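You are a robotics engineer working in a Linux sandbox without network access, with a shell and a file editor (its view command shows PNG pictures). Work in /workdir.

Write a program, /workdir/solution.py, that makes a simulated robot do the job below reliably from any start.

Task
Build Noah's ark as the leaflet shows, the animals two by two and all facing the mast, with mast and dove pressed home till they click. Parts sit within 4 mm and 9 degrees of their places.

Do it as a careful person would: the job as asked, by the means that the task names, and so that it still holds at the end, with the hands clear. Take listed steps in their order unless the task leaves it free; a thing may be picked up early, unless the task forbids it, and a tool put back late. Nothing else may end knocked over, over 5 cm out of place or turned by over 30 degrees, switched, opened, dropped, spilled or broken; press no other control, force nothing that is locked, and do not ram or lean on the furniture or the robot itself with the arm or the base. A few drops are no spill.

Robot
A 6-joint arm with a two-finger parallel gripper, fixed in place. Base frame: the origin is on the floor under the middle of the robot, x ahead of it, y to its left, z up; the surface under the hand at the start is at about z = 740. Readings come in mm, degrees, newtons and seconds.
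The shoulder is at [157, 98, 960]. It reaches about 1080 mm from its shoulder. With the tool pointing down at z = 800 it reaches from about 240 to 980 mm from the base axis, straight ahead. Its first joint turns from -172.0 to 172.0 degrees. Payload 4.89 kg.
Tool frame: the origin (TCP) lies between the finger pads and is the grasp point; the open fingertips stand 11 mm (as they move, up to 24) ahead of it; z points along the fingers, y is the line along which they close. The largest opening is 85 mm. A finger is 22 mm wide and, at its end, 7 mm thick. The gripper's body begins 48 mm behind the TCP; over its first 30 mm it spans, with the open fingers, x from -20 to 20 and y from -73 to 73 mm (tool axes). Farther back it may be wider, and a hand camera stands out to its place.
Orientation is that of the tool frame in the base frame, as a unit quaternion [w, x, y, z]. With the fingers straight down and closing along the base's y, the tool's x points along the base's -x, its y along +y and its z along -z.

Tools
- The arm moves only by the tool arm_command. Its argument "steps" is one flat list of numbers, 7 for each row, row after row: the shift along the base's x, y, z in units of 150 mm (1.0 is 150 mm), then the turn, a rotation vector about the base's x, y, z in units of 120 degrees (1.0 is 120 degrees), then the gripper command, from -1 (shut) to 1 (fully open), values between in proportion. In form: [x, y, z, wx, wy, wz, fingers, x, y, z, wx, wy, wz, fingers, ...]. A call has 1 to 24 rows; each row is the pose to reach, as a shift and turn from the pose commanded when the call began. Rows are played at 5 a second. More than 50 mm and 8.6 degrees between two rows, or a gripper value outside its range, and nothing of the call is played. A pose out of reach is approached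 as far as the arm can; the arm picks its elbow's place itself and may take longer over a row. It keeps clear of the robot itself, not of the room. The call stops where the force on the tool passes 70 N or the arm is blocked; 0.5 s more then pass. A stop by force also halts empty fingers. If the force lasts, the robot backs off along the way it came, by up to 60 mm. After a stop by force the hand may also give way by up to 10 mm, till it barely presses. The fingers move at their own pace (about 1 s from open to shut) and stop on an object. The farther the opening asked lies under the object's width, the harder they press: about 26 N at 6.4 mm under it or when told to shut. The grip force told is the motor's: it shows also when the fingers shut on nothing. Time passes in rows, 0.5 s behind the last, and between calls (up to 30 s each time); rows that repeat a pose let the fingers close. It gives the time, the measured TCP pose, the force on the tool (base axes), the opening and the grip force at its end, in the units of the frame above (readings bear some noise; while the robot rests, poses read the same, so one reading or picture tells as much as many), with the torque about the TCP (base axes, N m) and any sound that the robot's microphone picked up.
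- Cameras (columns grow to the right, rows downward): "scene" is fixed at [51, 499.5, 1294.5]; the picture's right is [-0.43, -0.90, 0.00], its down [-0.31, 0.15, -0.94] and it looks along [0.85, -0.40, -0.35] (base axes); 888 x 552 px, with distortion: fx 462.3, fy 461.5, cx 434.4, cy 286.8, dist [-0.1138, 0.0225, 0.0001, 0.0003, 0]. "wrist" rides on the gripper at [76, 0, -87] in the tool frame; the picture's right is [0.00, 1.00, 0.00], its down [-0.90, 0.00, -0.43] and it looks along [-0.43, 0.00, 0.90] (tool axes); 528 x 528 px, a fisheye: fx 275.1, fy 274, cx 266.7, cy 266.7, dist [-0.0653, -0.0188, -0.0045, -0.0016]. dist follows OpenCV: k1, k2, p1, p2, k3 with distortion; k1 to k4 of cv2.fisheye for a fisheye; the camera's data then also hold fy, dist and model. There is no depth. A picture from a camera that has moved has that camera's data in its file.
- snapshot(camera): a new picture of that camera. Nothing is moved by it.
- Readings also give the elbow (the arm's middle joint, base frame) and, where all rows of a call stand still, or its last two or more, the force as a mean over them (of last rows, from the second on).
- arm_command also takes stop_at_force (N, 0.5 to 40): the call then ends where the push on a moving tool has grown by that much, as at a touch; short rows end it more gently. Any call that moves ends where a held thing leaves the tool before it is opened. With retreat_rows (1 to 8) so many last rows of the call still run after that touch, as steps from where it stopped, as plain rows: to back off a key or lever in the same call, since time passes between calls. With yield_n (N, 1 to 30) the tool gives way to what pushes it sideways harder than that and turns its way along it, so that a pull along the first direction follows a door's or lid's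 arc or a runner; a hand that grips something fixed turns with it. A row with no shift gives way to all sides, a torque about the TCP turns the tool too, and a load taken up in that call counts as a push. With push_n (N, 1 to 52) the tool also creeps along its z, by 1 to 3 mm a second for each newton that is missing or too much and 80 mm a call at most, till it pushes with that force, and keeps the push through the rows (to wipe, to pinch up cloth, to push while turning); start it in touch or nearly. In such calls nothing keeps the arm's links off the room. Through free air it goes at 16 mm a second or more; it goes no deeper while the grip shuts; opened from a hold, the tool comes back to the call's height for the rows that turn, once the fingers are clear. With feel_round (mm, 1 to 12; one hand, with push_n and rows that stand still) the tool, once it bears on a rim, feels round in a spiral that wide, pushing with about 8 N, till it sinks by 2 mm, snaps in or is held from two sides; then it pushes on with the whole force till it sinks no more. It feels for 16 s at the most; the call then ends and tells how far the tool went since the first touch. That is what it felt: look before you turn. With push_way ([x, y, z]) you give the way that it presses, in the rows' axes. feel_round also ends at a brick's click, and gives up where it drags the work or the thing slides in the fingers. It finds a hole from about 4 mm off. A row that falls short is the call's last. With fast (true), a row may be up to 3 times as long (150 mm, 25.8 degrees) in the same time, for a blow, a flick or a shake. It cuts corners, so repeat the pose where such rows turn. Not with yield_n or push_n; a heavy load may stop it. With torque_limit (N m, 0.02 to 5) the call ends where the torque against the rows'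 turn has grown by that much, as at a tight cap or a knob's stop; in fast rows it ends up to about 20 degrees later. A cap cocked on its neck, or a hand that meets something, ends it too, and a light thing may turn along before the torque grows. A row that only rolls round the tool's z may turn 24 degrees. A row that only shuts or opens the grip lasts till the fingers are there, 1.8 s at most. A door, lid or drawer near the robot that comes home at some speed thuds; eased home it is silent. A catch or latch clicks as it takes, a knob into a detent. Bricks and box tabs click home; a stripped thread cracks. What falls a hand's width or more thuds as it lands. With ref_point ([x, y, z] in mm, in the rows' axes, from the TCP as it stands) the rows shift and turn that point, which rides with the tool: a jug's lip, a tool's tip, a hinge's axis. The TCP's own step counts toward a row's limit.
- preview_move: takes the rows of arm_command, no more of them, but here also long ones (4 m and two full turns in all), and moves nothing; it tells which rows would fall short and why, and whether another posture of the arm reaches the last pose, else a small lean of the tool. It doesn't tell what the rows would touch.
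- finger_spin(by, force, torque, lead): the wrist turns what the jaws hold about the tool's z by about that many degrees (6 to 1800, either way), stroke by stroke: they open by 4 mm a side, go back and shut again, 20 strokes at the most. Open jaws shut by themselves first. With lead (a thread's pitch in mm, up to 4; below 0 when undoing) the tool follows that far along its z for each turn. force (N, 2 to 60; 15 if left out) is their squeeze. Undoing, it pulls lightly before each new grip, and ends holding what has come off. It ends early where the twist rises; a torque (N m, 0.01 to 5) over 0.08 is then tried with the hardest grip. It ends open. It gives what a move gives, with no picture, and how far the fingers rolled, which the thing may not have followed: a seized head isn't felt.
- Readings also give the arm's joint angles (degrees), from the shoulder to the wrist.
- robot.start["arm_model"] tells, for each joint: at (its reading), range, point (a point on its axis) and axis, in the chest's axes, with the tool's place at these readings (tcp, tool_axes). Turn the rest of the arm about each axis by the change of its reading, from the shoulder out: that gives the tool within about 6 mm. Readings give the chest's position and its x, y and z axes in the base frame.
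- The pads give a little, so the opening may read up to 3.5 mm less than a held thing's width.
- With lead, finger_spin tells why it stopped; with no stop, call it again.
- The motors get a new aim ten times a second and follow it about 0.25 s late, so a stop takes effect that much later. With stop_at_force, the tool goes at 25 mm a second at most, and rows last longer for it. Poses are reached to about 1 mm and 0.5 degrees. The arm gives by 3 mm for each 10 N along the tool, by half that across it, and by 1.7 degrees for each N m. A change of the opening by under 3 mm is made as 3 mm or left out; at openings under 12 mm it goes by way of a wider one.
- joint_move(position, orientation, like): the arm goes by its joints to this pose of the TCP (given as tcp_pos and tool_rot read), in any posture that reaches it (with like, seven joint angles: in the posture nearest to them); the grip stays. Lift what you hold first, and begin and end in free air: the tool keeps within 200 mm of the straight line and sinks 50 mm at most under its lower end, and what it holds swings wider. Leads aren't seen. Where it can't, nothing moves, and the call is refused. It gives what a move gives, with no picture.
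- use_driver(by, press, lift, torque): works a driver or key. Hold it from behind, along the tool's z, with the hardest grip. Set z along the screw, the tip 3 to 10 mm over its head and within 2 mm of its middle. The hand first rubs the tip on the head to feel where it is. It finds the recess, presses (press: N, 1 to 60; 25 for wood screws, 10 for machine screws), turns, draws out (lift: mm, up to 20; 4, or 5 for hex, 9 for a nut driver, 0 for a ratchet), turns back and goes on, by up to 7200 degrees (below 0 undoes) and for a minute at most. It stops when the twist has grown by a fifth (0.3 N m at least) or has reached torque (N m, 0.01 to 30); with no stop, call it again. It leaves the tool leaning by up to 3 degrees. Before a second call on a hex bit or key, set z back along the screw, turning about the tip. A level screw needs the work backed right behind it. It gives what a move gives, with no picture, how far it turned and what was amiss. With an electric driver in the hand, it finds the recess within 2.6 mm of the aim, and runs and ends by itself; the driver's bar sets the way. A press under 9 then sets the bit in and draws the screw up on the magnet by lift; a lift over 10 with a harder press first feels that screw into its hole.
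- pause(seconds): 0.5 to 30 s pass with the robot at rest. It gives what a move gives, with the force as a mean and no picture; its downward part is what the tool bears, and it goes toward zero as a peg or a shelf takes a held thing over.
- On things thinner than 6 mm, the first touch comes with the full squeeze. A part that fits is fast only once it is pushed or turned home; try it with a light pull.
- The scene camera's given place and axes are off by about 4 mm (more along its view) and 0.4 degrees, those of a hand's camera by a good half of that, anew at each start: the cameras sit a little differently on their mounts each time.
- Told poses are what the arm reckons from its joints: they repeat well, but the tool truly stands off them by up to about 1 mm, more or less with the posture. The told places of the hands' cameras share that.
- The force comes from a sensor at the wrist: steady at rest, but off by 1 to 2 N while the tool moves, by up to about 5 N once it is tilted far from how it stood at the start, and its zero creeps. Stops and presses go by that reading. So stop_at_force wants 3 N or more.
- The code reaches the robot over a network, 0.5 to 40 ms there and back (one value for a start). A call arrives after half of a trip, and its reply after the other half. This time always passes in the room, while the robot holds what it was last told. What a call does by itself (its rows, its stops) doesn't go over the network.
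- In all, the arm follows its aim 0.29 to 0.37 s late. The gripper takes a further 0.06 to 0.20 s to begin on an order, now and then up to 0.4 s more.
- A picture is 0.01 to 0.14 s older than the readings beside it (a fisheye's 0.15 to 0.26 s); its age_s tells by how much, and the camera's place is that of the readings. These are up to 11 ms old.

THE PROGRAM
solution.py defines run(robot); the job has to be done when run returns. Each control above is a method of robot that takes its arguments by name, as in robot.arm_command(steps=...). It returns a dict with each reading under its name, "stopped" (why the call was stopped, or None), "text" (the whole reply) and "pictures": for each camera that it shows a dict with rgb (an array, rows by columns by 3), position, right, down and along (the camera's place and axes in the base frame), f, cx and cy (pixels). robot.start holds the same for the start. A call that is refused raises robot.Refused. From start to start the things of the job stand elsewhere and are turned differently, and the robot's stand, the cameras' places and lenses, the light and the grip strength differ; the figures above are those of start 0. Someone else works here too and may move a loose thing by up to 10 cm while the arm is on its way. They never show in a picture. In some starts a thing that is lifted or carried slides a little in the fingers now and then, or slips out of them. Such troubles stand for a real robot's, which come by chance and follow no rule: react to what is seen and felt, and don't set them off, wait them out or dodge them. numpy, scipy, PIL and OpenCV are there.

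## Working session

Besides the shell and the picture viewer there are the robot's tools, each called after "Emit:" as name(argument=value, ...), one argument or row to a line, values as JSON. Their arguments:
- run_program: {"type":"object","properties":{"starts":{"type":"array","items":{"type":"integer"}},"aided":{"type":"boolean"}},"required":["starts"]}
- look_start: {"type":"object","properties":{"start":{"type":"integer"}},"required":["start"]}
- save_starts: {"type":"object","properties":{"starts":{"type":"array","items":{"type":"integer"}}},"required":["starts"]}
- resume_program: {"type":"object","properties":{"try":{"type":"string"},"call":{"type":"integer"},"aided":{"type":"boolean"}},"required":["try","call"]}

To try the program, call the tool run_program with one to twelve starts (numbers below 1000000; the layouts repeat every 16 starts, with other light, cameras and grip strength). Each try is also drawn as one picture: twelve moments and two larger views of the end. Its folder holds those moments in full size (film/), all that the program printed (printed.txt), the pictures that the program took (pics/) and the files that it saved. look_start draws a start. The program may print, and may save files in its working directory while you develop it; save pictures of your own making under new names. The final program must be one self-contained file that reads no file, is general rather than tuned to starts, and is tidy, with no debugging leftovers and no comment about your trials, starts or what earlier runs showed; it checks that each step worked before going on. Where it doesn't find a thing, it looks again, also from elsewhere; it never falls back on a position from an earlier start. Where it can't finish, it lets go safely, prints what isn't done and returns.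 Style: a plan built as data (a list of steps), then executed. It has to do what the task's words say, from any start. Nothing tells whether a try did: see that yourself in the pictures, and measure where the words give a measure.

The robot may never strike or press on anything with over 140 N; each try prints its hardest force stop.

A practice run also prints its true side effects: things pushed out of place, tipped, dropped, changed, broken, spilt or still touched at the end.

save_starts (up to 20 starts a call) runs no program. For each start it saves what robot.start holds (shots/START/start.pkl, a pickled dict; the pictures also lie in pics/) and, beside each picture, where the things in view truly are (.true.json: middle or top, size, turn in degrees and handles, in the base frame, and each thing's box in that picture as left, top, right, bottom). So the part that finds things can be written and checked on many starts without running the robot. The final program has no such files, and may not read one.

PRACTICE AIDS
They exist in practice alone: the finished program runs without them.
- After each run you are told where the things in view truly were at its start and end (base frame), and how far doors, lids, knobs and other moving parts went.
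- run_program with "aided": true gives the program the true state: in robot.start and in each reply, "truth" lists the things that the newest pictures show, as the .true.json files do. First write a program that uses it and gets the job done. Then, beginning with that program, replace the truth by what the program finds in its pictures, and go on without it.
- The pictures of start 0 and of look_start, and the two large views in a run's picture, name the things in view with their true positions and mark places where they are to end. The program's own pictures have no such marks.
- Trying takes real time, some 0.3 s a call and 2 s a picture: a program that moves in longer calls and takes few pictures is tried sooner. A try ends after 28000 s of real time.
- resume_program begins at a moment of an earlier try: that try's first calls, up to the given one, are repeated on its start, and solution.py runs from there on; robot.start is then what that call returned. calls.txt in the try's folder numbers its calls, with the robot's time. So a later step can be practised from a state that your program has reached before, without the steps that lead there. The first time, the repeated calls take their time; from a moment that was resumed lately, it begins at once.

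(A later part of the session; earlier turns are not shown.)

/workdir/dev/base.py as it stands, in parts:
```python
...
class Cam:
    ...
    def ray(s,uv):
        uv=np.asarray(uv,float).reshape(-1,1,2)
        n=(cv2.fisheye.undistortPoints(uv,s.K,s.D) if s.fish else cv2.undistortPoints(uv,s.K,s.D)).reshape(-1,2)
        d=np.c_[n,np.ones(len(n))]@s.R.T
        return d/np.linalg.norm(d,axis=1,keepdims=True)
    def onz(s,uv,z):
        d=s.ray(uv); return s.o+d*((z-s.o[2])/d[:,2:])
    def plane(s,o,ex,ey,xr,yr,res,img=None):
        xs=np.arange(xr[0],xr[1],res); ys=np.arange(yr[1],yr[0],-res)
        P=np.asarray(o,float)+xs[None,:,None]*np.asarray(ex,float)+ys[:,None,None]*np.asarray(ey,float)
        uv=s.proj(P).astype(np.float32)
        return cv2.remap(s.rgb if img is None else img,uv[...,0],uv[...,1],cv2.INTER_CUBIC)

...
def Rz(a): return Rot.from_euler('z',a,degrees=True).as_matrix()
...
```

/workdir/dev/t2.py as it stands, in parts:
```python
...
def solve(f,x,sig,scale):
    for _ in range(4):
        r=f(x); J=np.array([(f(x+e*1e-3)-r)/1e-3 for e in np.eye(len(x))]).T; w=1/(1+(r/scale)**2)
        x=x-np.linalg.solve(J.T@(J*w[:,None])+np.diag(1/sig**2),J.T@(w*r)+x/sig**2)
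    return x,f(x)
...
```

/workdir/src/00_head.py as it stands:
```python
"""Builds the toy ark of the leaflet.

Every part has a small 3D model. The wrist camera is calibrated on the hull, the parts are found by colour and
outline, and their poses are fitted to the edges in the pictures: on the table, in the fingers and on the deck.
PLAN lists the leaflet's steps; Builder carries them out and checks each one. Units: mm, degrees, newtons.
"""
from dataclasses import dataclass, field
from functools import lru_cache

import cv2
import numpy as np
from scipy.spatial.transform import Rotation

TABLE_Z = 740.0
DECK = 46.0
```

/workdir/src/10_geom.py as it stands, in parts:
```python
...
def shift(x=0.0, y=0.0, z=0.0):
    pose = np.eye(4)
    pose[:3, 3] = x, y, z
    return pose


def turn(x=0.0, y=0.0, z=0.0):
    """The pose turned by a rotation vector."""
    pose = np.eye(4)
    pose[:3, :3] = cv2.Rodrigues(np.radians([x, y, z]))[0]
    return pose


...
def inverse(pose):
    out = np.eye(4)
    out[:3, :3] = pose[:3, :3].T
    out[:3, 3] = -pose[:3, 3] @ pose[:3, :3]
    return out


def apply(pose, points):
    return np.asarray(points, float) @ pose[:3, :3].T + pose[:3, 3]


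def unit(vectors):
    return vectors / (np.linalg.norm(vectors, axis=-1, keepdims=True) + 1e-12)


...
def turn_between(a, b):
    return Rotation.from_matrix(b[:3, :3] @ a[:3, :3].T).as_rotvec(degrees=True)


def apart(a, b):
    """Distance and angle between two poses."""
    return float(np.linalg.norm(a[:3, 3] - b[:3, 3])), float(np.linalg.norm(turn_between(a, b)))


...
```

```bash
cd /workdir; cat > src/40_arm.py <<'EOF'
# ---------------------------------------------------------------- the arm

class Trouble(Exception):
    """A step did not go as it should."""


def hand_at(point, yaw, lean=0.0):
    """The tool pointing down at a point; the camera looks toward the yaw, and a lean tips the fingers that way."""
    return shift(*point) @ turn(z=yaw) @ turn(y=180 - lean)


class Kinematics:
    """The arm's links, in the elbow-up posture in which it starts."""

    LOW = np.array([-165, -60, 10, 15, 25, -172])
    HIGH = np.array([165, 108, 152, 205, 155, 172])

    def __init__(self, start):
        model = start["arm_model"]
        points = np.array(model["point"]) + start["chest position"]
        tcp = np.array(model["tcp"]) + start["chest position"]
        across = np.array(model["axis"][1])
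        self.root = points[0]
        self.upper, self.fore, self.link = (np.linalg.norm(np.cross(points[b] - points[a], across))
                                            for a, b in ((1, 3), (3, 4), (4, 6)))
        self.link = abs((points[6] - points[5]) @ model["axis"][5])
        self.side = (points[5] - points[0]) @ across
        self.hand = (tcp - points[5]) @ model["axis"][6]

    def frames(self, q):
        """The poses of the elbow, the first wrist joint and the tool."""
        elbow = shift(*self.root) @ turn(z=q[0]) @ turn(y=q[1]) @ shift(z=self.upper) @ turn(y=q[2])
        wrist = elbow @ shift(z=self.fore) @ turn(y=-q[3])
        tool = wrist @ shift(self.link, self.side) @ turn(x=90 - q[4]) @ turn(z=-q[5]) @ shift(z=-self.hand)
        return elbow, wrist, tool @ turn(y=180)

    def joints(self, tool):
        """The joint angles for a tool pose, or None where it is out of reach."""
        centre = tool[:3, 3] - self.hand * tool[:3, 2] - self.root
        radius = np.hypot(centre[0], centre[1])
        if radius < self.side + 100:
            return None
        pan = np.degrees(np.arctan2(centre[1], centre[0]) - np.arcsin(self.side / radius))
        back = turn(z=-pan)[:3, :3]
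        centre, axes = back @ centre, back @ tool[:3, :3]
        pitch = np.arctan2(axes[0, 2], -axes[2, 2])
        x, z = centre[0] - self.link * np.cos(pitch), centre[2] - self.link * np.sin(pitch)
        cosine = (x * x + z * z - self.upper ** 2 - self.fore ** 2) / (2 * self.upper * self.fore)
        if abs(cosine) > 1:
            return None
        bend = np.arccos(cosine)
        lean = np.arctan2(x, z) - np.arctan2(self.fore * np.sin(bend), self.upper + self.fore * cosine)
        link = np.array([np.cos(pitch), 0, np.sin(pitch)]) @ axes
        q = np.r_[pan, np.degrees([lean, bend, lean + bend + pitch, np.arccos(axes[1, 2]),
                                   np.arctan2(link[1], -link[0])])]
        return q if (q >= self.LOW).all() and (q <= self.HIGH).all() else None


class Arm:
    """Plays tool poses on the robot and keeps track of the commanded pose."""

    OPEN = 85.0

    def __init__(self, robot):
        self.robot, self.links = robot, Kinematics(robot.start)
        self.reply, self.opening, self.heard = robot.start, self.OPEN, ""
        self.pose = self.measured

    @property
    def measured(self):
        pose = shift(*self.reply["tcp_pos"])
        pose[:3, :3] = Rotation.from_quat(np.roll(self.reply["tool_rot"], -1)).as_matrix()
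        return pose

    @property
    def gap(self):
        return self.reply["finger_gap"]

    @property
    def force(self):
        return np.array(self.reply.get("mean force", self.reply["wrist_force"]))

    def line(self, goal, step=40.0, start=None):
        """Rows along a straight line."""
        start = self.pose if start is None else start
        way, spin = goal[:3, 3] - start[:3, 3], turn_between(start, goal)
        count = int(max(np.linalg.norm(way) / step, np.linalg.norm(spin) / 8)) + 1
        return [shift(*(start[:3, 3] + way * part)) @ turn(*(spin * part)) @ shift(*-start[:3, 3]) @ start
                for part in np.arange(1, count + 1) / count]

    def play(self, poses, opening=None, **options):
        """Runs through the poses; gives why the arm stopped early, or None."""
        self.opening = self.opening if opening is None else float(np.clip(opening, 0, self.OPEN))
        for first in range(0, len(poses), 24):
            rows, origin = poses[first:first + 24], self.pose
            steps = [[*(pose[:3, 3] - origin[:3, 3]) / 150, *turn_between(origin, pose) / 120,
                      2 * self.opening / self.OPEN - 1] for pose in rows]
            self.reply = self.robot.arm_command(steps=np.ravel(steps).tolist(), **options)
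            self.heard += str(self.reply.get("sound", ""))
            self._follow(rows[-1])
            if self.reply["stopped"]:
                return self.reply["stopped"]
        return None

    def _follow(self, aim):
        measured = self.measured
        distance, angle = apart(aim, measured)
        trust = 1.0 if distance > 2 or angle > 1 else 0.2
        self.pose = turn(*turn_between(aim, measured) * trust) @ aim
        self.pose[:3, 3] = aim[:3, 3] + (measured[:3, 3] - aim[:3, 3]) * trust

    def move(self, goal, step=40.0, opening=None, **options):
        return self.play(self.line(goal, step), opening, **options)

    def grip(self, opening):
        self.play([self.pose], opening)

    def rest(self):
        self.reply = self.robot.pause(seconds=0.5)


EOF
cat > dev/explore2.py <<'EOF'
import pickle
def run(robot):
    a=Arm(robot); T=robot.start['truth']; K=a.links
    print(K.__dict__,K.joints(a.pose),robot.start['joint angles'],K.frames(K.joints(a.pose))[2].round(2))
    def go(p,step=40,w=None,**kw):
        assert K.joints(p) is not None,p
        s=a.move(p,step,w,**kw)
        if s: print('STOP',s,a.reply['tcp_pos'])
    def jgo(p,w=None):
        q0,q1=K.joints(a.pose),K.joints(p); n=int(max(abs(q1-q0).sum()/7,apart(a.pose,p)[0]/35))+1
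        a.play([K.frames(q0+(q1-q0)*i/n)[2] for i in range(1,n+1)],w)
    def snap(name):
        a.rest(); p=dict(robot.snapshot(camera='wrist')['pictures']['wrist']); p['tcp']=a.reply['tcp_pos']; p['rot']=a.reply['tool_rot']; p['gap']=a.gap
        pickle.dump(p,open(name+'.pkl','wb'))
    def view(t,yaw,lean,d,name):
        p=hand_at(t,yaw,lean)@shift(-76+.43*d,0,87-.9*d)
        if K.joints(p) is None: print('skip',name); return
        go(p,w=85); snap(name)
    spot=[575,10]
    jobs=[(T[j]['name'].split()[0 if j>13 else 1],T[j]['centre'][:2],(T[j]['yaw']+90)%180-90,z) for j,z in ((7,45),(8,38),(9,38),(6,36),(14,36),(15,36))]
    jobs+=[('dove',[524,-149],0,42)]
    for n,c,yaw,zg in jobs:
        w=36; y2=0 if n in('blue','purple') else 90 if yaw>=0 else -90
        jgo(hand_at([*c,920],yaw),w); go(hand_at([*c,740+zg],yaw),20); a.grip(0); print(n,a.gap)
        go(hand_at([*c,920],yaw),20); jgo(hand_at([*spot,920],y2)); snap(n+'_held')
        go(hand_at([*spot,740+zg],y2),15); a.grip(w); go(hand_at([*spot,900],y2)); jgo(hand_at([*spot,900],0),85)
        for i,(vy,vp,d) in enumerate(((0,0,150),(-30,35,150),(0,48,130),(30,35,150))):
            view([*spot,782 if n=='giraffe' else 762],vy,vp,d+(10 if n=='giraffe' else 0),f'{n}_{i}')
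        go(hand_at([*spot,900],0))
        if n in('blue','purple','dove'):
            jgo(hand_at([*spot,900],y2),w); go(hand_at([*spot,740+zg],y2),20); a.grip(0); go(hand_at([*spot,745+zg],y2)); y2=90-y2; go(hand_at([*spot,745+zg],y2)); go(hand_at([*spot,740+zg],y2)); a.grip(w)
            go(hand_at([*spot,900],y2)); jgo(hand_at([*spot,900],0),85)
            view([*spot,762],0,0,150,n+'_4'); view([*spot,762],0,48,130,n+'_5'); go(hand_at([*spot,900],0))
        jgo(hand_at([*spot,900],y2),w); go(hand_at([*spot,740+zg],y2),20); a.grip(0); go(hand_at([*spot,920],y2),20)
        jgo(hand_at([*c,920],yaw)); go(hand_at([*c,740+zg],yaw),15); a.grip(w); go(hand_at([*c,920],yaw))
    jgo(hand_at([600,-300,1000],0))
    view([671,-247,810],0,25,220,'mast_0'); go(hand_at([640,-280,1000],0)); view([671,-247,810],90,35,190,'mast_1'); go(hand_at([640,-280,1000],0))
    view([671,-247,810],-70,30,200,'mast_2'); go(hand_at([640,-280,1000],0))
    view([556,-389,766],-46,25,220,'roof_0'); view([556,-389,766],0,0,200,'roof_1'); view([556,-389,766],44,25,190,'roof_2'); go(hand_at([640,-280,1000],0))
    go(hand_at([800,-280,1000],0)); view([851,-290,750],0,10,150,'ring_0'); view([851,-290,750],-60,35,150,'ring_1'); go(hand_at([800,-250,1000],0))
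    jgo(hand_at([750,280,1000],0,30)); snap('board_0'); jgo(hand_at([750,0,1080],30,30)); snap('board_1'); jgo(hand_at([750,520,1050],-30,30)); snap('board_2')
    jgo(hand_at([600,440,1000],11))
    view([595,451,780],11,45,150,'rack_0'); view([649,462,780],11,5,190,'rack_1'); view([700,470,770],11,0,300,'rack_2'); view([811,494,820],11,30,190,'rack_3')
    go(hand_at([680,440,980],11)); view([700,470,770],90,20,280,'rack_4'); go(hand_at([640,440,960],101))
    for n,c,zg in (('gable',[595,451],64),('wall',[649,462],50)):
        go(hand_at([*c,900],101),w=22); go(hand_at([*c,740+zg],101),20); a.grip(0); print(n,a.gap); go(hand_at([*c,900],101),15)
        jgo(hand_at([*spot,900],90)); snap(n+'_held'); go(hand_at([*spot,745+zg],90),20); go(hand_at([*spot,730+zg],90),2,stop_at_force=4); print(a.reply['text']); a.grip(22); go(hand_at([*spot,900],90))
        jgo(hand_at([*spot,900],0),85); view([*spot,770],0,10,170,n+'_0'); view([*spot,770],0,48,140,n+'_1'); go(hand_at([*spot,900],0))
        spot=[520,10]; jgo(hand_at([640,440,960],101))
EOF
cat src/00_head.py src/10_geom.py src/40_arm.py dev/explore2.py > solution.py
python3 - <<'EOF'
import pickle
exec(open('solution.py').read())
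s=pickle.load(open('shots/0/start.pkl','rb'))
K=Kinematics(s); print(K.__dict__)
for p in (hand_at([552.2,441.7,860.5],11,25),hand_at([467.8,25.5,833.1],-35,35),hand_at([740,90,900],120),hand_at([575,10,762],0,48)@shift(-76+.43*130,0,87-.9*130)):
    q=K.joints(p); print(q, q is not None and apart(K.frames(q)[2],p))
import sys; sys.path.insert(0,'dev')
from base import Cam
c=Cam(pickle.load(open('runs/002_start0/dove.pkl','rb'))); c.o=c.o+c.R@[-1.19,-.68,-3.94]
print(c.onz([[527-(110+(841-600)/2),527-(110+(905-600)/2)]],768))
EOF
```

```text
{'root': array([5.990e+01, 1.000e-01, 9.601e+02]), 'upper': np.float64(424.97748438223715), 'fore': np.float64(392.07115106468217), 'link': np.float64(100.04072999999994), 'side': np.float64(134.00140000000002), 'hand': np.float64(242.05619999999988)}
[ 33.6710344   28.99765961 109.02405735 161.30283865  99.37490383
  20.73558935] (1.1368683772161603e-13, 1.2536188590502464e-14)
None False
[  -3.73409291   31.813117     85.38078252  117.19389952   90.
 -123.73409291] (1.1457157353758233e-13, 9.749467245117778e-15)
None False
[[ 521.36997414 -141.80250929  768.        ]]
```

```bash
cd /workdir; sed -i 's/\[524,-149\]/[521.4,-142]/; s/K=a.links$/K=a.links; K.HIGH=np.array([165,108,157,240,155,172])/' dev/explore2.py; cat src/00_head.py src/10_geom.py src/40_arm.py dev/explore2.py > solution.py
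```

```text
(no output)
```

Emit:
run_program(
  starts=[0],
  aided=true,
)

```text
start 0: the program ran to its end; ended at 589 s after 373 calls; force stops 0; side effects: none; picture: runs/004_start0/film.png
truly, at the start (base frame, mm): ark hull middle [752.0, 91.0, 763.0], turned -89.0 degrees; cabin gable middle [595.0, 451.0, 782.0], turned -79.0 degrees; cabin wall middle [649.0, 462.0, 764.0], turned -79.0 degrees; cabin gable middle [703.0, 472.0, 782.0], turned -79.0 degrees; cabin wall middle [757.0, 483.0, 764.0], turned -79.0 degrees; cabin roof middle [556.0, -389.0, 766.0], turned 134.0 degrees; wooden sheep middle [584.0, -84.0, 760.0], turned 16.0 degrees; wooden giraffe middle [540.0, 286.0, 782.0], turned 58.0 degrees; wooden lion middle [647.0, 301.0, 764.0], turned 85.0 degrees; wooden elephant middle [521.0, 103.0, 764.0], turned 125.0 degrees; wooden lion middle [576.0, 206.0, 764.0], turned 149.0 degrees; wooden elephant middle [586.0, -192.0, 764.0], turned 160.0 degrees; wooden sheep middle [580.0, 145.0, 760.0], turned 157.0 degrees; wooden giraffe middle [571.0, -258.0, 782.0], turned 119.0 degrees; blue peg doll middle [498.0, -81.0, 767.0], turned 165.0 degrees; purple peg doll middle [670.0, -170.0, 767.0], turned 169.0 degrees
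truly, at the end (base frame, mm): ark hull middle [752.0, 91.0, 763.0], turned -89.0 degrees; cabin gable middle [575.0, 10.0, 777.0], turned -90.0 degrees; cabin wall middle [519.0, 10.0, 759.0], turned -90.0 degrees; cabin gable middle [703.0, 472.0, 782.0], turned -79.0 degrees; cabin wall middle [757.0, 482.0, 764.0], turned -79.0 degrees; cabin roof middle [556.0, -389.0, 766.0], turned 134.0 degrees; wooden sheep middle [583.0, -84.0, 760.0], turned 16.0 degrees; wooden giraffe middle [539.0, 286.0, 782.0], turned 58.0 degrees; wooden lion middle [647.0, 301.0, 764.0], turned 85.0 degrees; wooden elephant middle [520.0, 104.0, 764.0], turned 125.0 degrees; wooden lion middle [576.0, 206.0, 764.0], turned 149.0 degrees; wooden elephant middle [586.0, -192.0, 764.0], turned 160.0 degrees; wooden sheep middle [580.0, 145.0, 760.0], turned 157.0 degrees; wooden giraffe middle [571.0, -258.0, 782.0], turned 119.0 degrees; blue peg doll middle [498.0, -81.0, 767.0], turned 165.0 degrees; purple peg doll middle [671.0, -170.0, 767.0], turned 169.0 degrees
{'root': array([5.990e+01, 1.000e-01, 9.601e+02]), 'upper': np.float64(424.97748438223715), 'fore': np.float64(392.07115106468217), 'link': np.float64(100.04072999999994), 'side': np.float64(134.00140000000002), 'hand': np.float64(242.05619999999988), 'HIGH': array([165, 108, 157, 240, 155, 172])} [-44.62456649   8.12183666  87.60786265  95.89175143  90.00122393
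 -44.5099767 ] [-44.6, 8.1, 0.0, 87.6, 95.8, 90.0, -44.5] [[-1.0000e+00  0.0000e+00  0.0000e+00  5.4610e+02]
 [ 0.0000e+00  1.0000e+00 -0.0000e+00 -2.9150e+02]
 [-0.0000e+00 -0.0000e+00 -1.0000e+00  1.0999e+03]
 [ 0.0000e+00  0.0000e+00  0.0000e+00  1.0000e+00]]
giraffe 13.9
lion 13.9
elephant 13.9
sheep 13.9
blue 20.4
purple 20.4
dove 11.9
gable 6.1
STOP stopped in row 8: the force on the tool changed by as much as was asked; the commanded pose now lies on the row's line, as far along as the tool got [575.7, 9.9, 798.7]
t: 535.0
tcp_pos: [575.7, 9.9, 798.7]
tool_rot: [0.002, 0.708, -0.706, 0.001]
wrist_force: [-0.8, -0.5, 1.2]
ft_torque: [0.09, -0.13, 0.02]
finger_gap: 6.1
gripper_force: 24.4
joint angles: [-13.9, 22.3, 0.0, 120.5, 142.8, 90.2, -104.1]
elbow: [218.2, -32.1, 1353.1]
joints allow a turn about the tool's z of: [270.0, -70.0]
chest position: [-0.1, 0.1, 960.1]
chest axes: [[1.0, 0.0, 0.0], [0.0, 1.0, 0.0], [0.0, 0.0, 1.0]]
stopped in row 8: the force on the tool changed by as much as was asked; the commanded pose now lies on the row's line, as far along as the tool got
wall 6.1
STOP stopped in row 8: the force on the tool changed by as much as was asked; the commanded pose now lies on the row's line, as far along as the tool got [519.8, 9.9, 784.4]
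t: 572.3
tcp_pos: [519.8, 9.9, 784.4]
tool_rot: [-0.001, 0.708, -0.707, 0.0]
wrist_force: [-0.2, -0.2, 0.7]
ft_torque: [0.0, -0.04, 0.01]
finger_gap: 6.1
gripper_force: 25.0
joint angles: [-15.7, 18.9, 0.0, 130.1, 149.0, 89.9, -105.8]
elbow: [194.0, -31.0, 1362.0]
joints allow a turn about the tool's z of: [280.0, -70.0]
chest position: [-0.1, 0.1, 960.1]
chest axes: [[1.0, 0.0, 0.0], [0.0, 1.0, 0.0], [0.0, 0.0, 1.0]]
stopped in row 8: the force on the tool changed by as much as was asked; the commanded pose now lies on the row's line, as far along as the tool got
skip wall_1
```

```bash
cd /workdir; cat > dev/rect.py <<'EOF'
import sys; sys.path.insert(0,'dev')
from base import *
def C(n,d='runs/004_start0/'):
    c=Cam(pickle.load(open(d+n+'.pkl','rb'))); c.o=c.o+c.R@[-1.19,-.68,-4.3]-[.62,-.09,-.49]; c.R=c.R@Rot.from_rotvec([-.22,-.02,-.04],degrees=True).as_matrix(); return c
def grid(c,o,ex,ey,xr,yr,k,step=10,gam=.7):
    im=c.plane(o,ex,ey,xr,yr,1/k)[:,:,::-1]; im=(255*(im/255.)**gam).astype(np.uint8).copy()
    for x in range(-600,600,step):
        for y in range(-600,600,step):
            if xr[0]<=x<=xr[1] and yr[0]<=y<=yr[1]:
                p=(round((x-xr[0])*k),round((yr[1]-y)*k)); cv2.drawMarker(im,p,(255,0,255) if x and y else (0,0,255),cv2.MARKER_CROSS,5)
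    return im
EOF
python3 - <<'EOF'
exec(open('dev/rect.py').read())
z=[grid(C(n+'_2'),[568,10,740],[0,-1,0],[0,0,1],(-30,30),(-5,55),10) for n in('lion','elephant','sheep')]
z2=[grid(C(n),[x,10,740],[0,-1,0],[0,0,1],(-30,30),(-5,55),10) for n,x in(('dove_2',569),('blue_5',575),('purple_5',575))]
cv2.imwrite('v/a.jpg',np.vstack([np.hstack(z),np.hstack(z2)]))
z=[grid(C('giraffe_2'),[568,10,740],[0,-1,0],[0,0,1],(-30,30),(-5,90),10),grid(C('gable_1'),[572,10,740],[0,-1,0],[0,0,1],(-45,45),(-5,90),10)]
cv2.imwrite('v/b.jpg',np.hstack(z))
EOF
```

```text
(no output)
```

View /workdir/v/a.jpg

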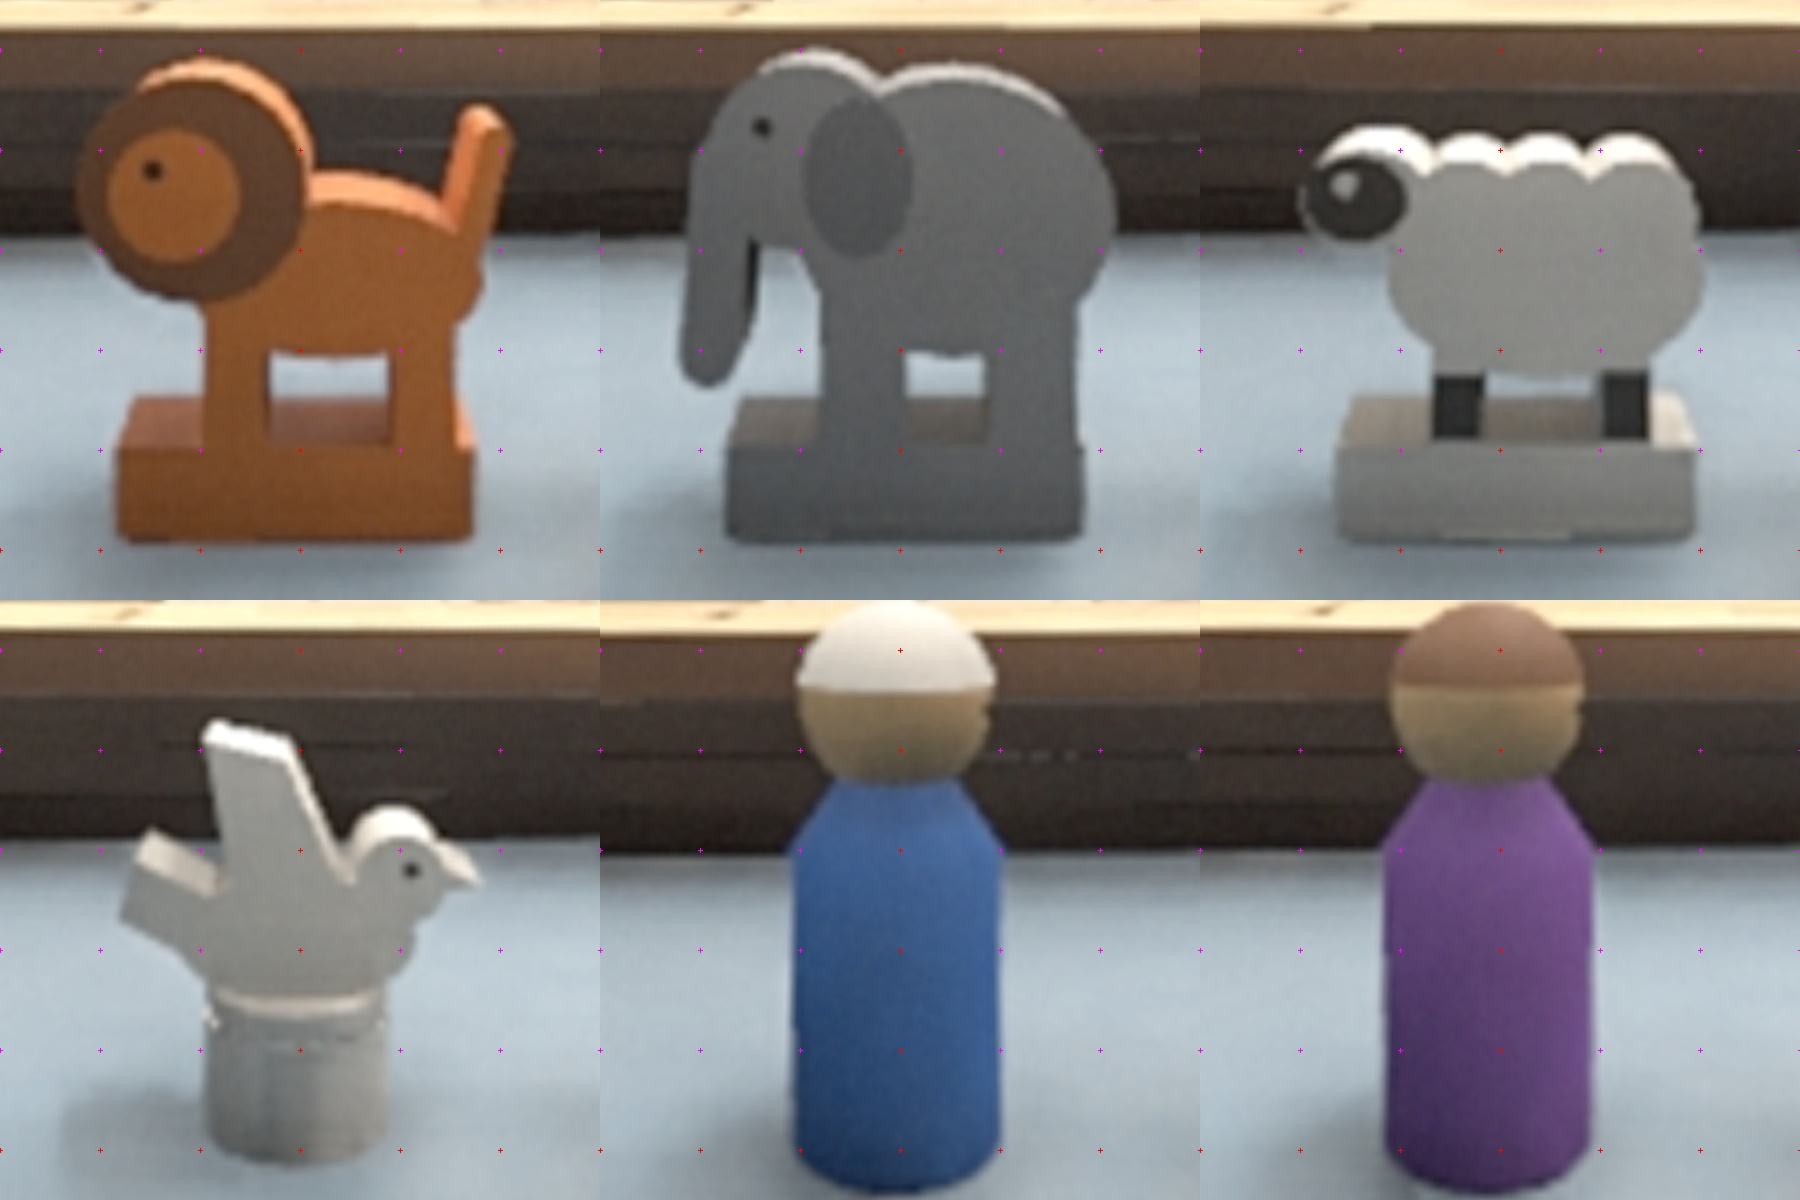

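View /workdir/v/b.jpg

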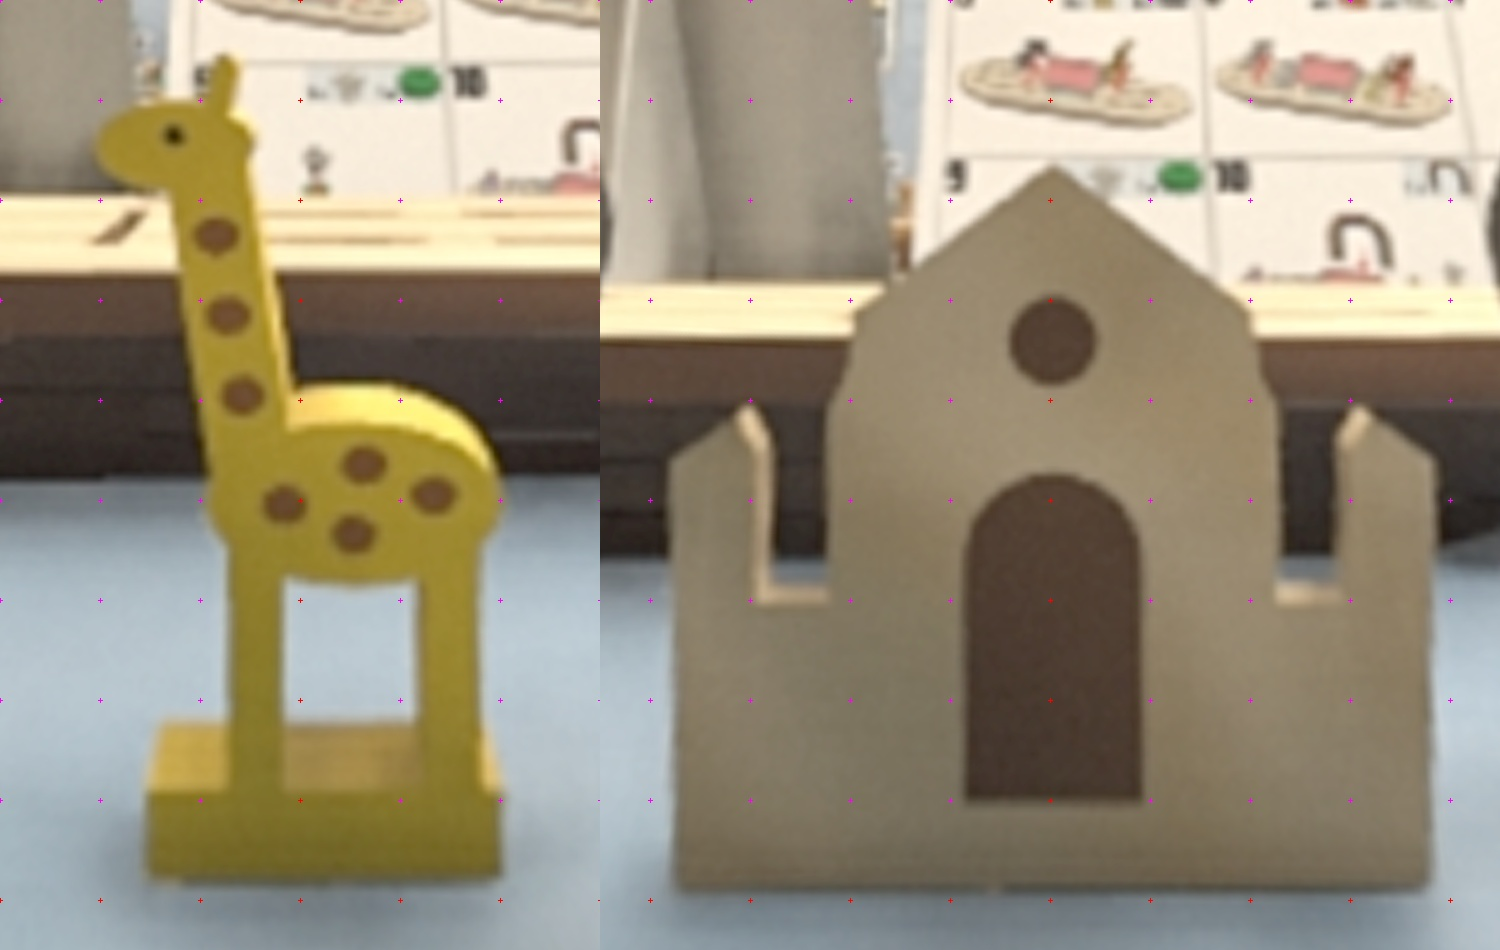

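```bash
cd /workdir; python3 - <<'EOF'
exec(open('dev/rect.py').read())
R=Rz(11); ez=[0,0,1]
z=[grid(C('mast_0'),[671,-247,740],[0,-1,0],ez,(-45,45),(-20,160),4),grid(C('mast_1'),[671,-247,740],[1,0,0],ez,(-45,45),(-20,160),4),
 grid(C('rack_3'),np.array([811,493,745])-4*R[:,0],-R[:,1],ez,(-70,70),(-20,160),4),
 np.vstack([grid(C('wall_0'),[516,10,740],[0,-1,0],ez,(-60,60),(-10,50),4),grid(C('roof_0'),np.array([556,-389,740])-54*Rz(-46)[:,0],-Rz(-46)[:,1],ez,(-60,60),(-30,90),4)])]
cv2.imwrite('v/a.jpg',np.hstack(z))
L=lambda n: C(n).rgb[::-1,::-1,::-1]
Z=lambda n,cy=262: cv2.resize(L(n)[cy-66:cy+66,195:327],None,fx=2,fy=2,interpolation=cv2.INTER_CUBIC)
cv2.imwrite('v/b.jpg',np.vstack([np.hstack([Z(n) for n in('blue_0','blue_2','purple_0','purple_2','ring_0','ring_1')]),np.hstack([Z(n+'_held',230) for n in('blue','purple','dove','sheep','gable','wall')]),np.hstack([L(n) for n in('board_0','board_1','rack_4')])]))
EOF
```

```text
(no output)
```

View /workdir/v/a.jpg

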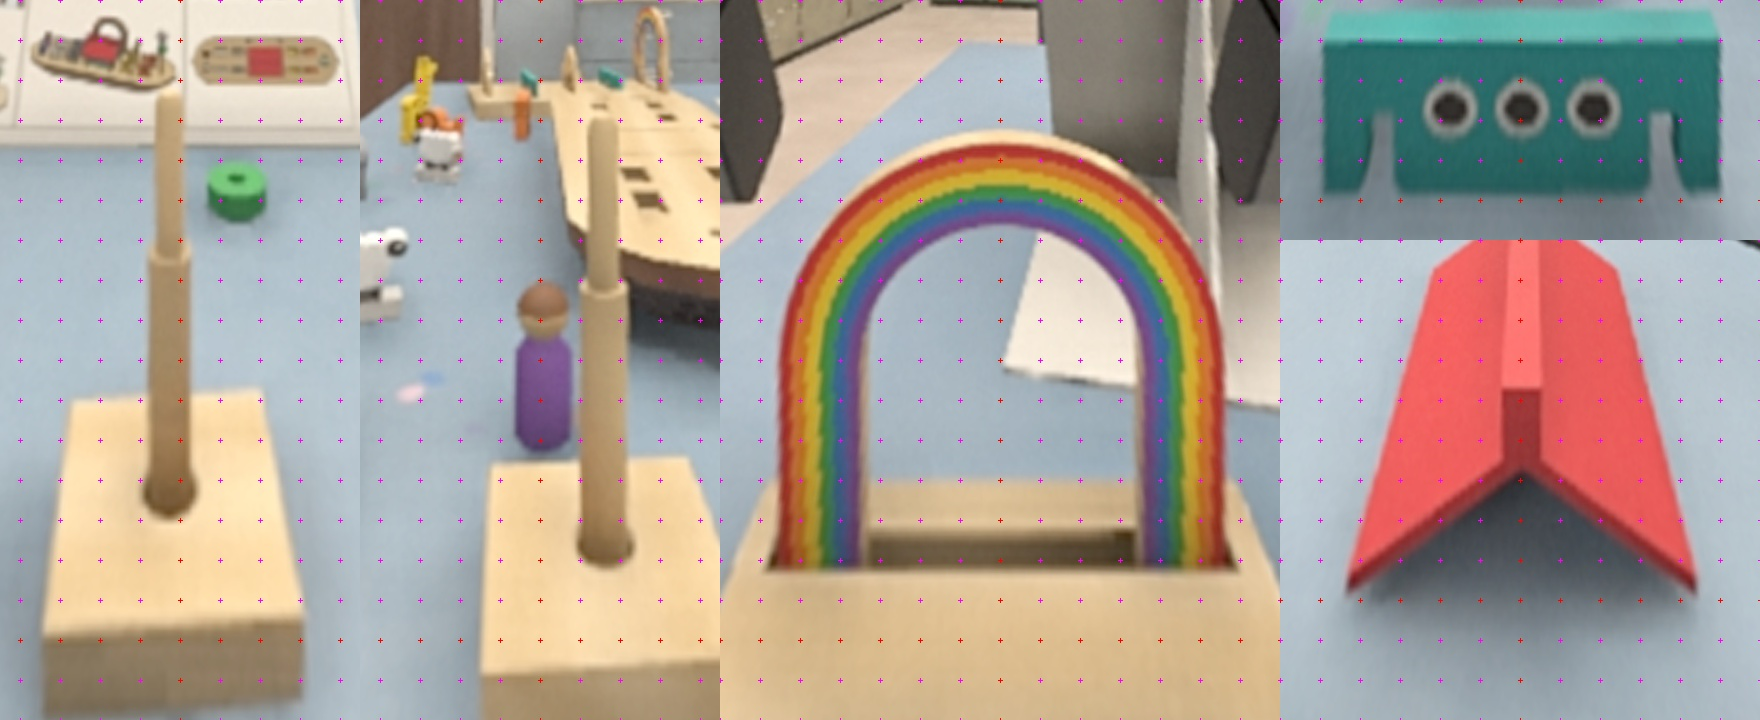

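View /workdir/v/b.jpg

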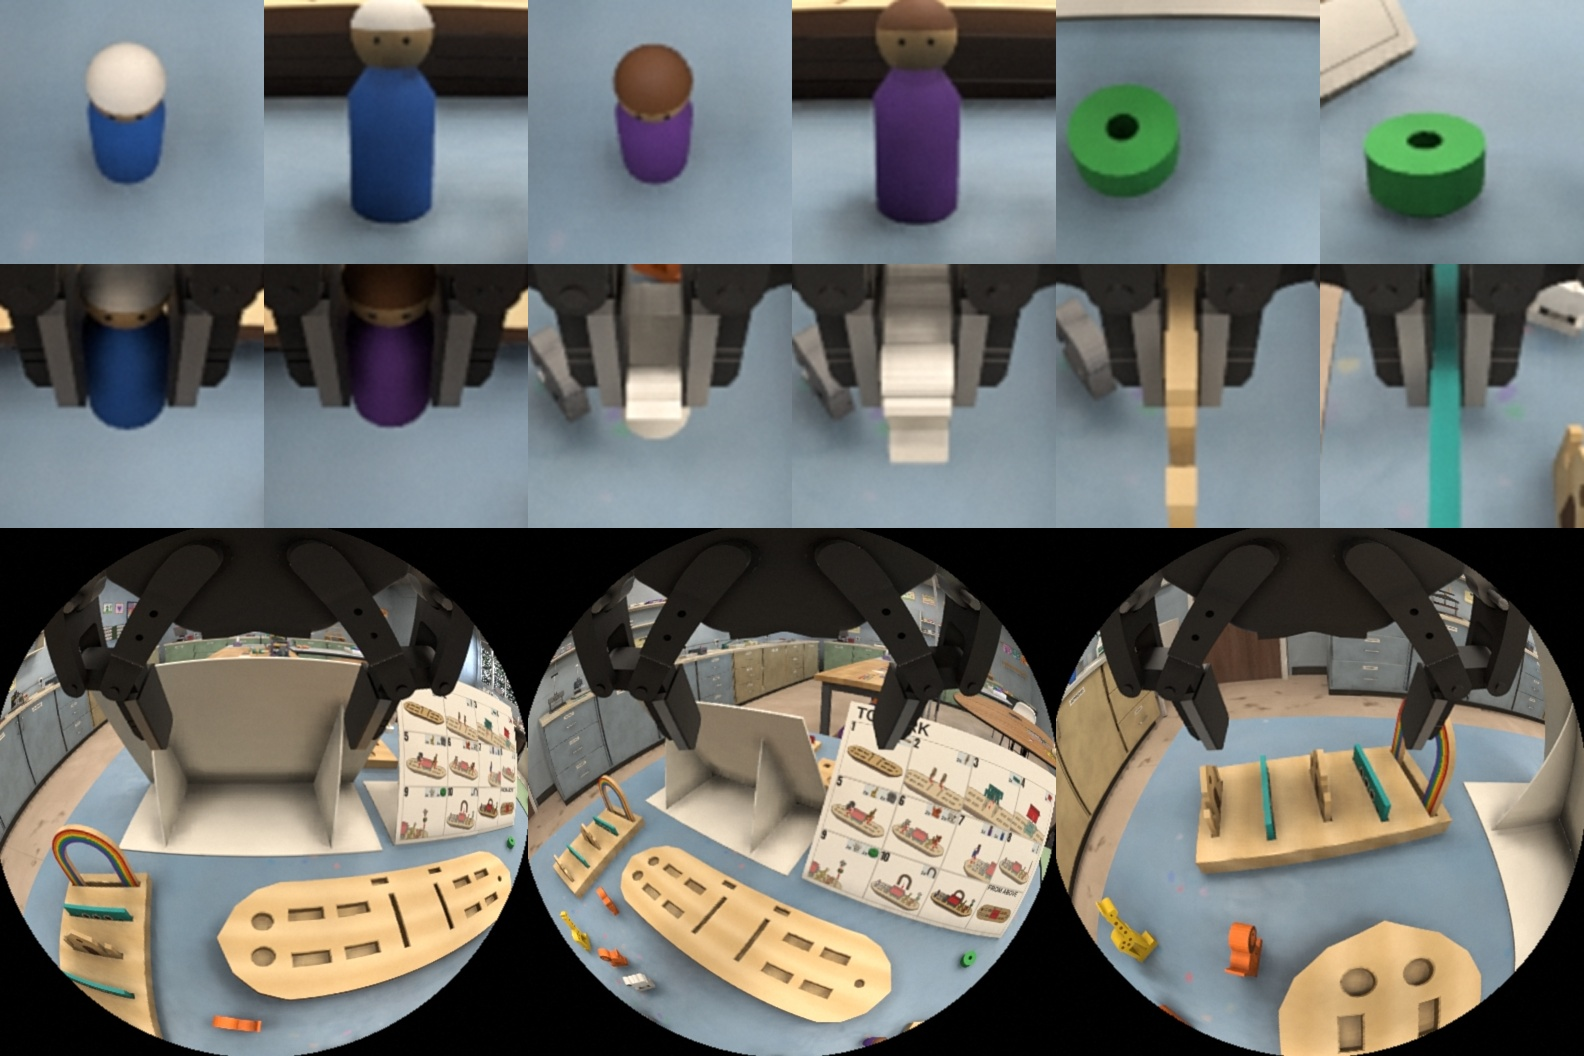

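```bash
cd /workdir; python3 - <<'EOF'
exec(open('dev/rect.py').read())
np.set_printoptions(precision=1,suppress=True)
def tri(*obs):
    A=np.zeros((3,3)); b=np.zeros(3); L=[]
    for c,uv in obs:
        d=c.ray([uv])[0]; M=np.eye(3)-np.outer(d,d); A+=M; b+=M@c.o; L.append((M,c.o))
    p=np.linalg.solve(A,b); return p,round(max(np.linalg.norm(M@(p-o)) for M,o in L),1)
S=Cam(pickle.load(open('shots/0/start.pkl','rb'))['pictures']['scene'])
b0,b1=C('board_0'),C('board_1'); f=lambda u,v,o=0:(527-(u-o),527-(v-528))
print('card top L',tri((S,(232,278)),(b1,f(693,702,528))),'top R',tri((S,(432,254)),(b1,f(801,721,528))))
print('card base',b0.onz([f(121,848),f(381,851),f(154,781),f(356,781),f(165,848),f(334,846)],742))
print('fin top',tri((S,(394,279)),(b1,f(762,739,528)),(b0,f(342,708))))
print('leaf top L',tri((S,(424,239)),(b1,f(850,702,528))),b1.onz([f(803,879,528),f(1001,938,528)],740))
R=Rz(11); ez=[0,0,1]
z=[grid(C('mast_0'),[686.5,-244.5,740],[0,-1,0],ez,(-40,40),(-20,130),5),grid(C('mast_1'),[686.5,-244.5,740],[1,0,0],ez,(-40,40),(-20,130),5),
 grid(C('rack_2'),[703,472,760],-R[:,1],R[:,0],(-80,80),(-150,150),2.5),grid(C('rack_4'),[703,472,760],-R[:,1],R[:,0],(-80,80),(-150,150),2.5)]
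cv2.imwrite('v/a.jpg',np.hstack(z))
EOF
```

```text
card top L (array([1117.3,  501.3,  946.5]), np.float64(12.0)) top R (array([ 936. ,   87.5, 1006.4]), np.float64(3.6))
card base [[ 901.9  504.1  742. ]
 [ 898.3   91.7  742. ]
 [1101.   505.9  742. ]
 [1098.9   77.9  742. ]
 [ 909.9  425.7  742. ]
 [ 915.9  167.3  742. ]]
fin top (array([967.8, 170.4, 946.8]), np.float64(7.9))
leaf top L (array([1042.8,   59.4, 1011.9]), np.float64(4.2)) [[ 909.3   61.3  740. ]
 [ 906.  -362.5  740. ]]
```

View /workdir/v/a.jpg

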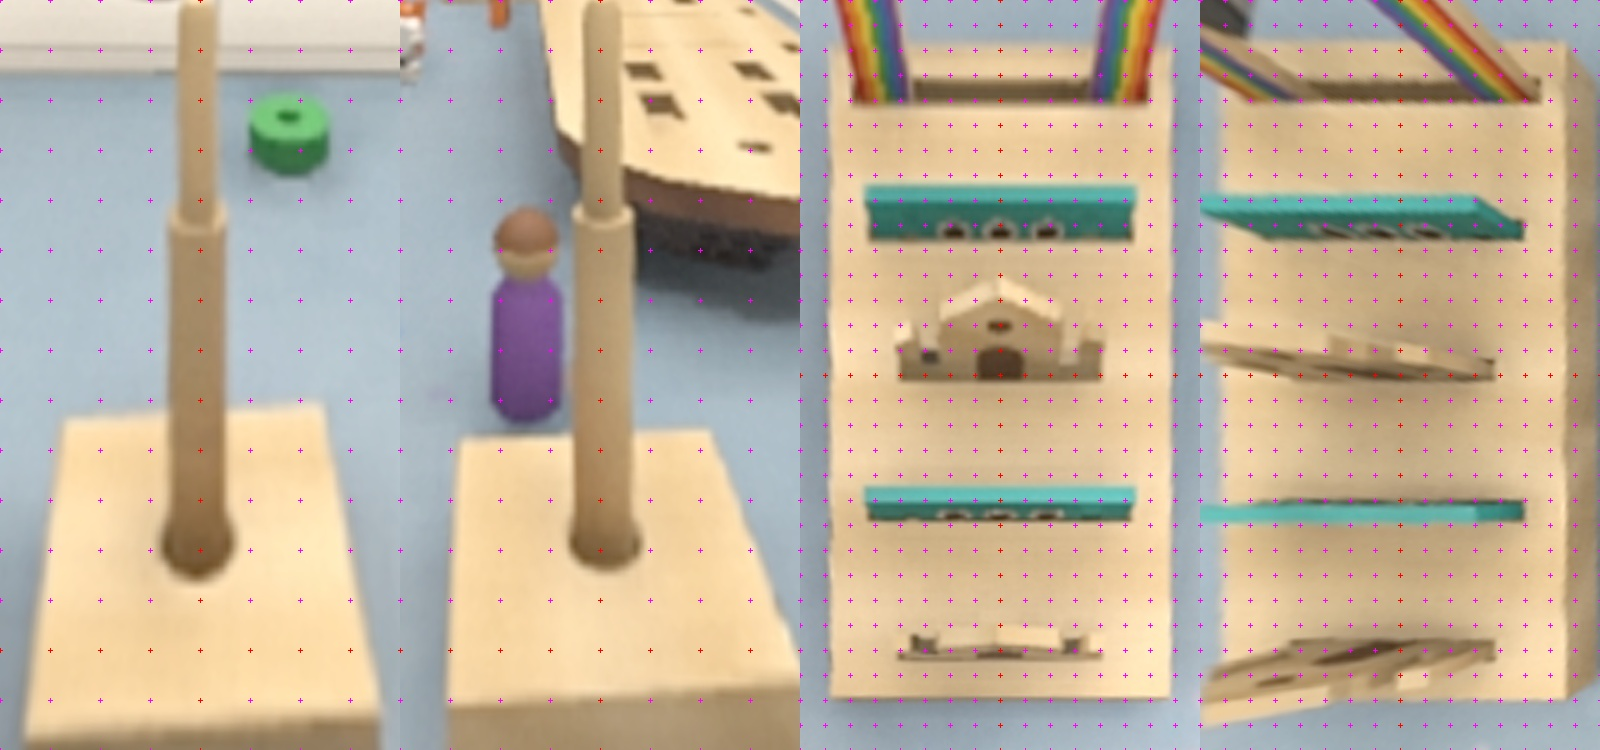

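```bash
cd /workdir; cat > dev/explore3.py <<'EOF'
import pickle
def run(robot):
    a=Arm(robot); K=a.links; T=robot.start['truth']; PICS={}
    def go(p,step=40,w=None,**kw):
        s=a.move(p,step,w,**kw)
        if s: print('STOP',s,a.reply['tcp_pos'])
    def jgo(p,w=None):
        while K.joints(p) is None and np.hypot(p[0,3],p[1,3])>600: p=shift(*(-10*unit(p[:2,3]-K.root[:2])))@p
        if K.joints(p) is None: print('skip',p[:3,3]); return
        q0,q1=K.joints(a.pose),K.joints(p)
        for n in range(1,99):
            R=[K.frames(q0+(q1-q0)*i/n)[2] for i in range(n+1)]
            if all(apart(u,v)[0]<45 and apart(u,v)[1]<8 for u,v in zip(R,R[1:])): break
        s=a.play(R[1:],w)
        if s: print('STOP',s,a.reply['text'])
    def snap(name):
        r=robot.snapshot(camera='wrist'); p=dict(r['pictures']['wrist']); p['tcp']=a.reply['tcp_pos']; p['rot']=a.reply['tool_rot']; p['gap']=a.gap; p['truth']=r.get('truth'); PICS[name]=p
        if name=='sweep_0': print(r.keys(),a.reply.keys())
    h=[t for t in T if t['name']=='ark hull'][0]; H=shift(*h['centre'][:2],740)@turn(z=h['yaw'])
    jgo(shift(z=1100-a.pose[2,3])@a.pose)
    for i,az in enumerate((-25,20,65)): jgo(turn(z=az)@hand_at([560,0,1100],0)); a.rest(); snap(f'sweep_{i}')
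    for i,(x,y,z,yaw,lean) in enumerate(((-140,-20,190,0,0),(-100,-20,150,90,0),(0,-60,170,90,25),(0,-20,160,-140,0),(100,-20,150,90,0),(140,-20,190,180,0))):
        jgo(H@hand_at([x,y,z],yaw,lean)); a.rest(); snap(f'cal_{i}')
    for i,(x,y,z,yaw) in enumerate(((300,0,230,60),(450,-190,210,90),(270,-190,210,90),(90,-190,210,90),(-90,-190,210,90),(-270,-190,210,90),(-440,-190,210,90),(-280,0,230,90))):
        jgo(H@hand_at([x,y,z],yaw)); a.rest(); snap(f'survey_{i}')
    pickle.dump(PICS,open('pics.pkl','wb'))
    T=PICS['survey_3']['truth']+PICS['survey_4']['truth']; T=list({(t['name'],tuple(t['centre'])):t for t in T}.values())
    L=[t for t in T if 'wooden' in t['name'] and 400<np.hypot(*t['centre'][:2])<850 and apply(inverse(H),t['centre'])[1]<-110]
    L.sort(key=lambda t:-min(np.hypot(*(np.array(t['centre'])-u['centre'])[:2]) for u in T if u is not t))
    for t in L[:3]:
        c=t['centre'][:2]; yaw=(t['yaw']+70)%180-70; z=790 if 'gir' in t['name'] else 784
        jgo(hand_at([*c,920],yaw),36); go(hand_at([*c,z],yaw),20); a.grip(0)
        def tell(s):
            r=robot.snapshot(camera='wrist'); u=[u for u in r['truth'] if u['name']==t['name']]
            u=min(u,key=lambda u:np.linalg.norm(u['centre']-a.pose[:3,3])) if u else None
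            print(t['name'][7:],s,a.gap,a.reply['gripper_force'],u and (apply(inverse(a.measured),u['centre']).round(1).tolist(),u['tilt']),end=' | ')
        tell('a'); go(hand_at([*c,900],yaw),20); jgo(H@hand_at([0,-100,170],90)); jgo(hand_at([*c,900],yaw)); tell('b'); print()
        go(hand_at([*c,z+15],yaw),20); go(hand_at([*c,z],yaw),5,stop_at_force=5); a.grip(36); go(hand_at([*c,920],yaw))
EOF
cat src/00_head.py src/10_geom.py src/40_arm.py dev/explore3.py > solution.py
```

```text
(no output)
```

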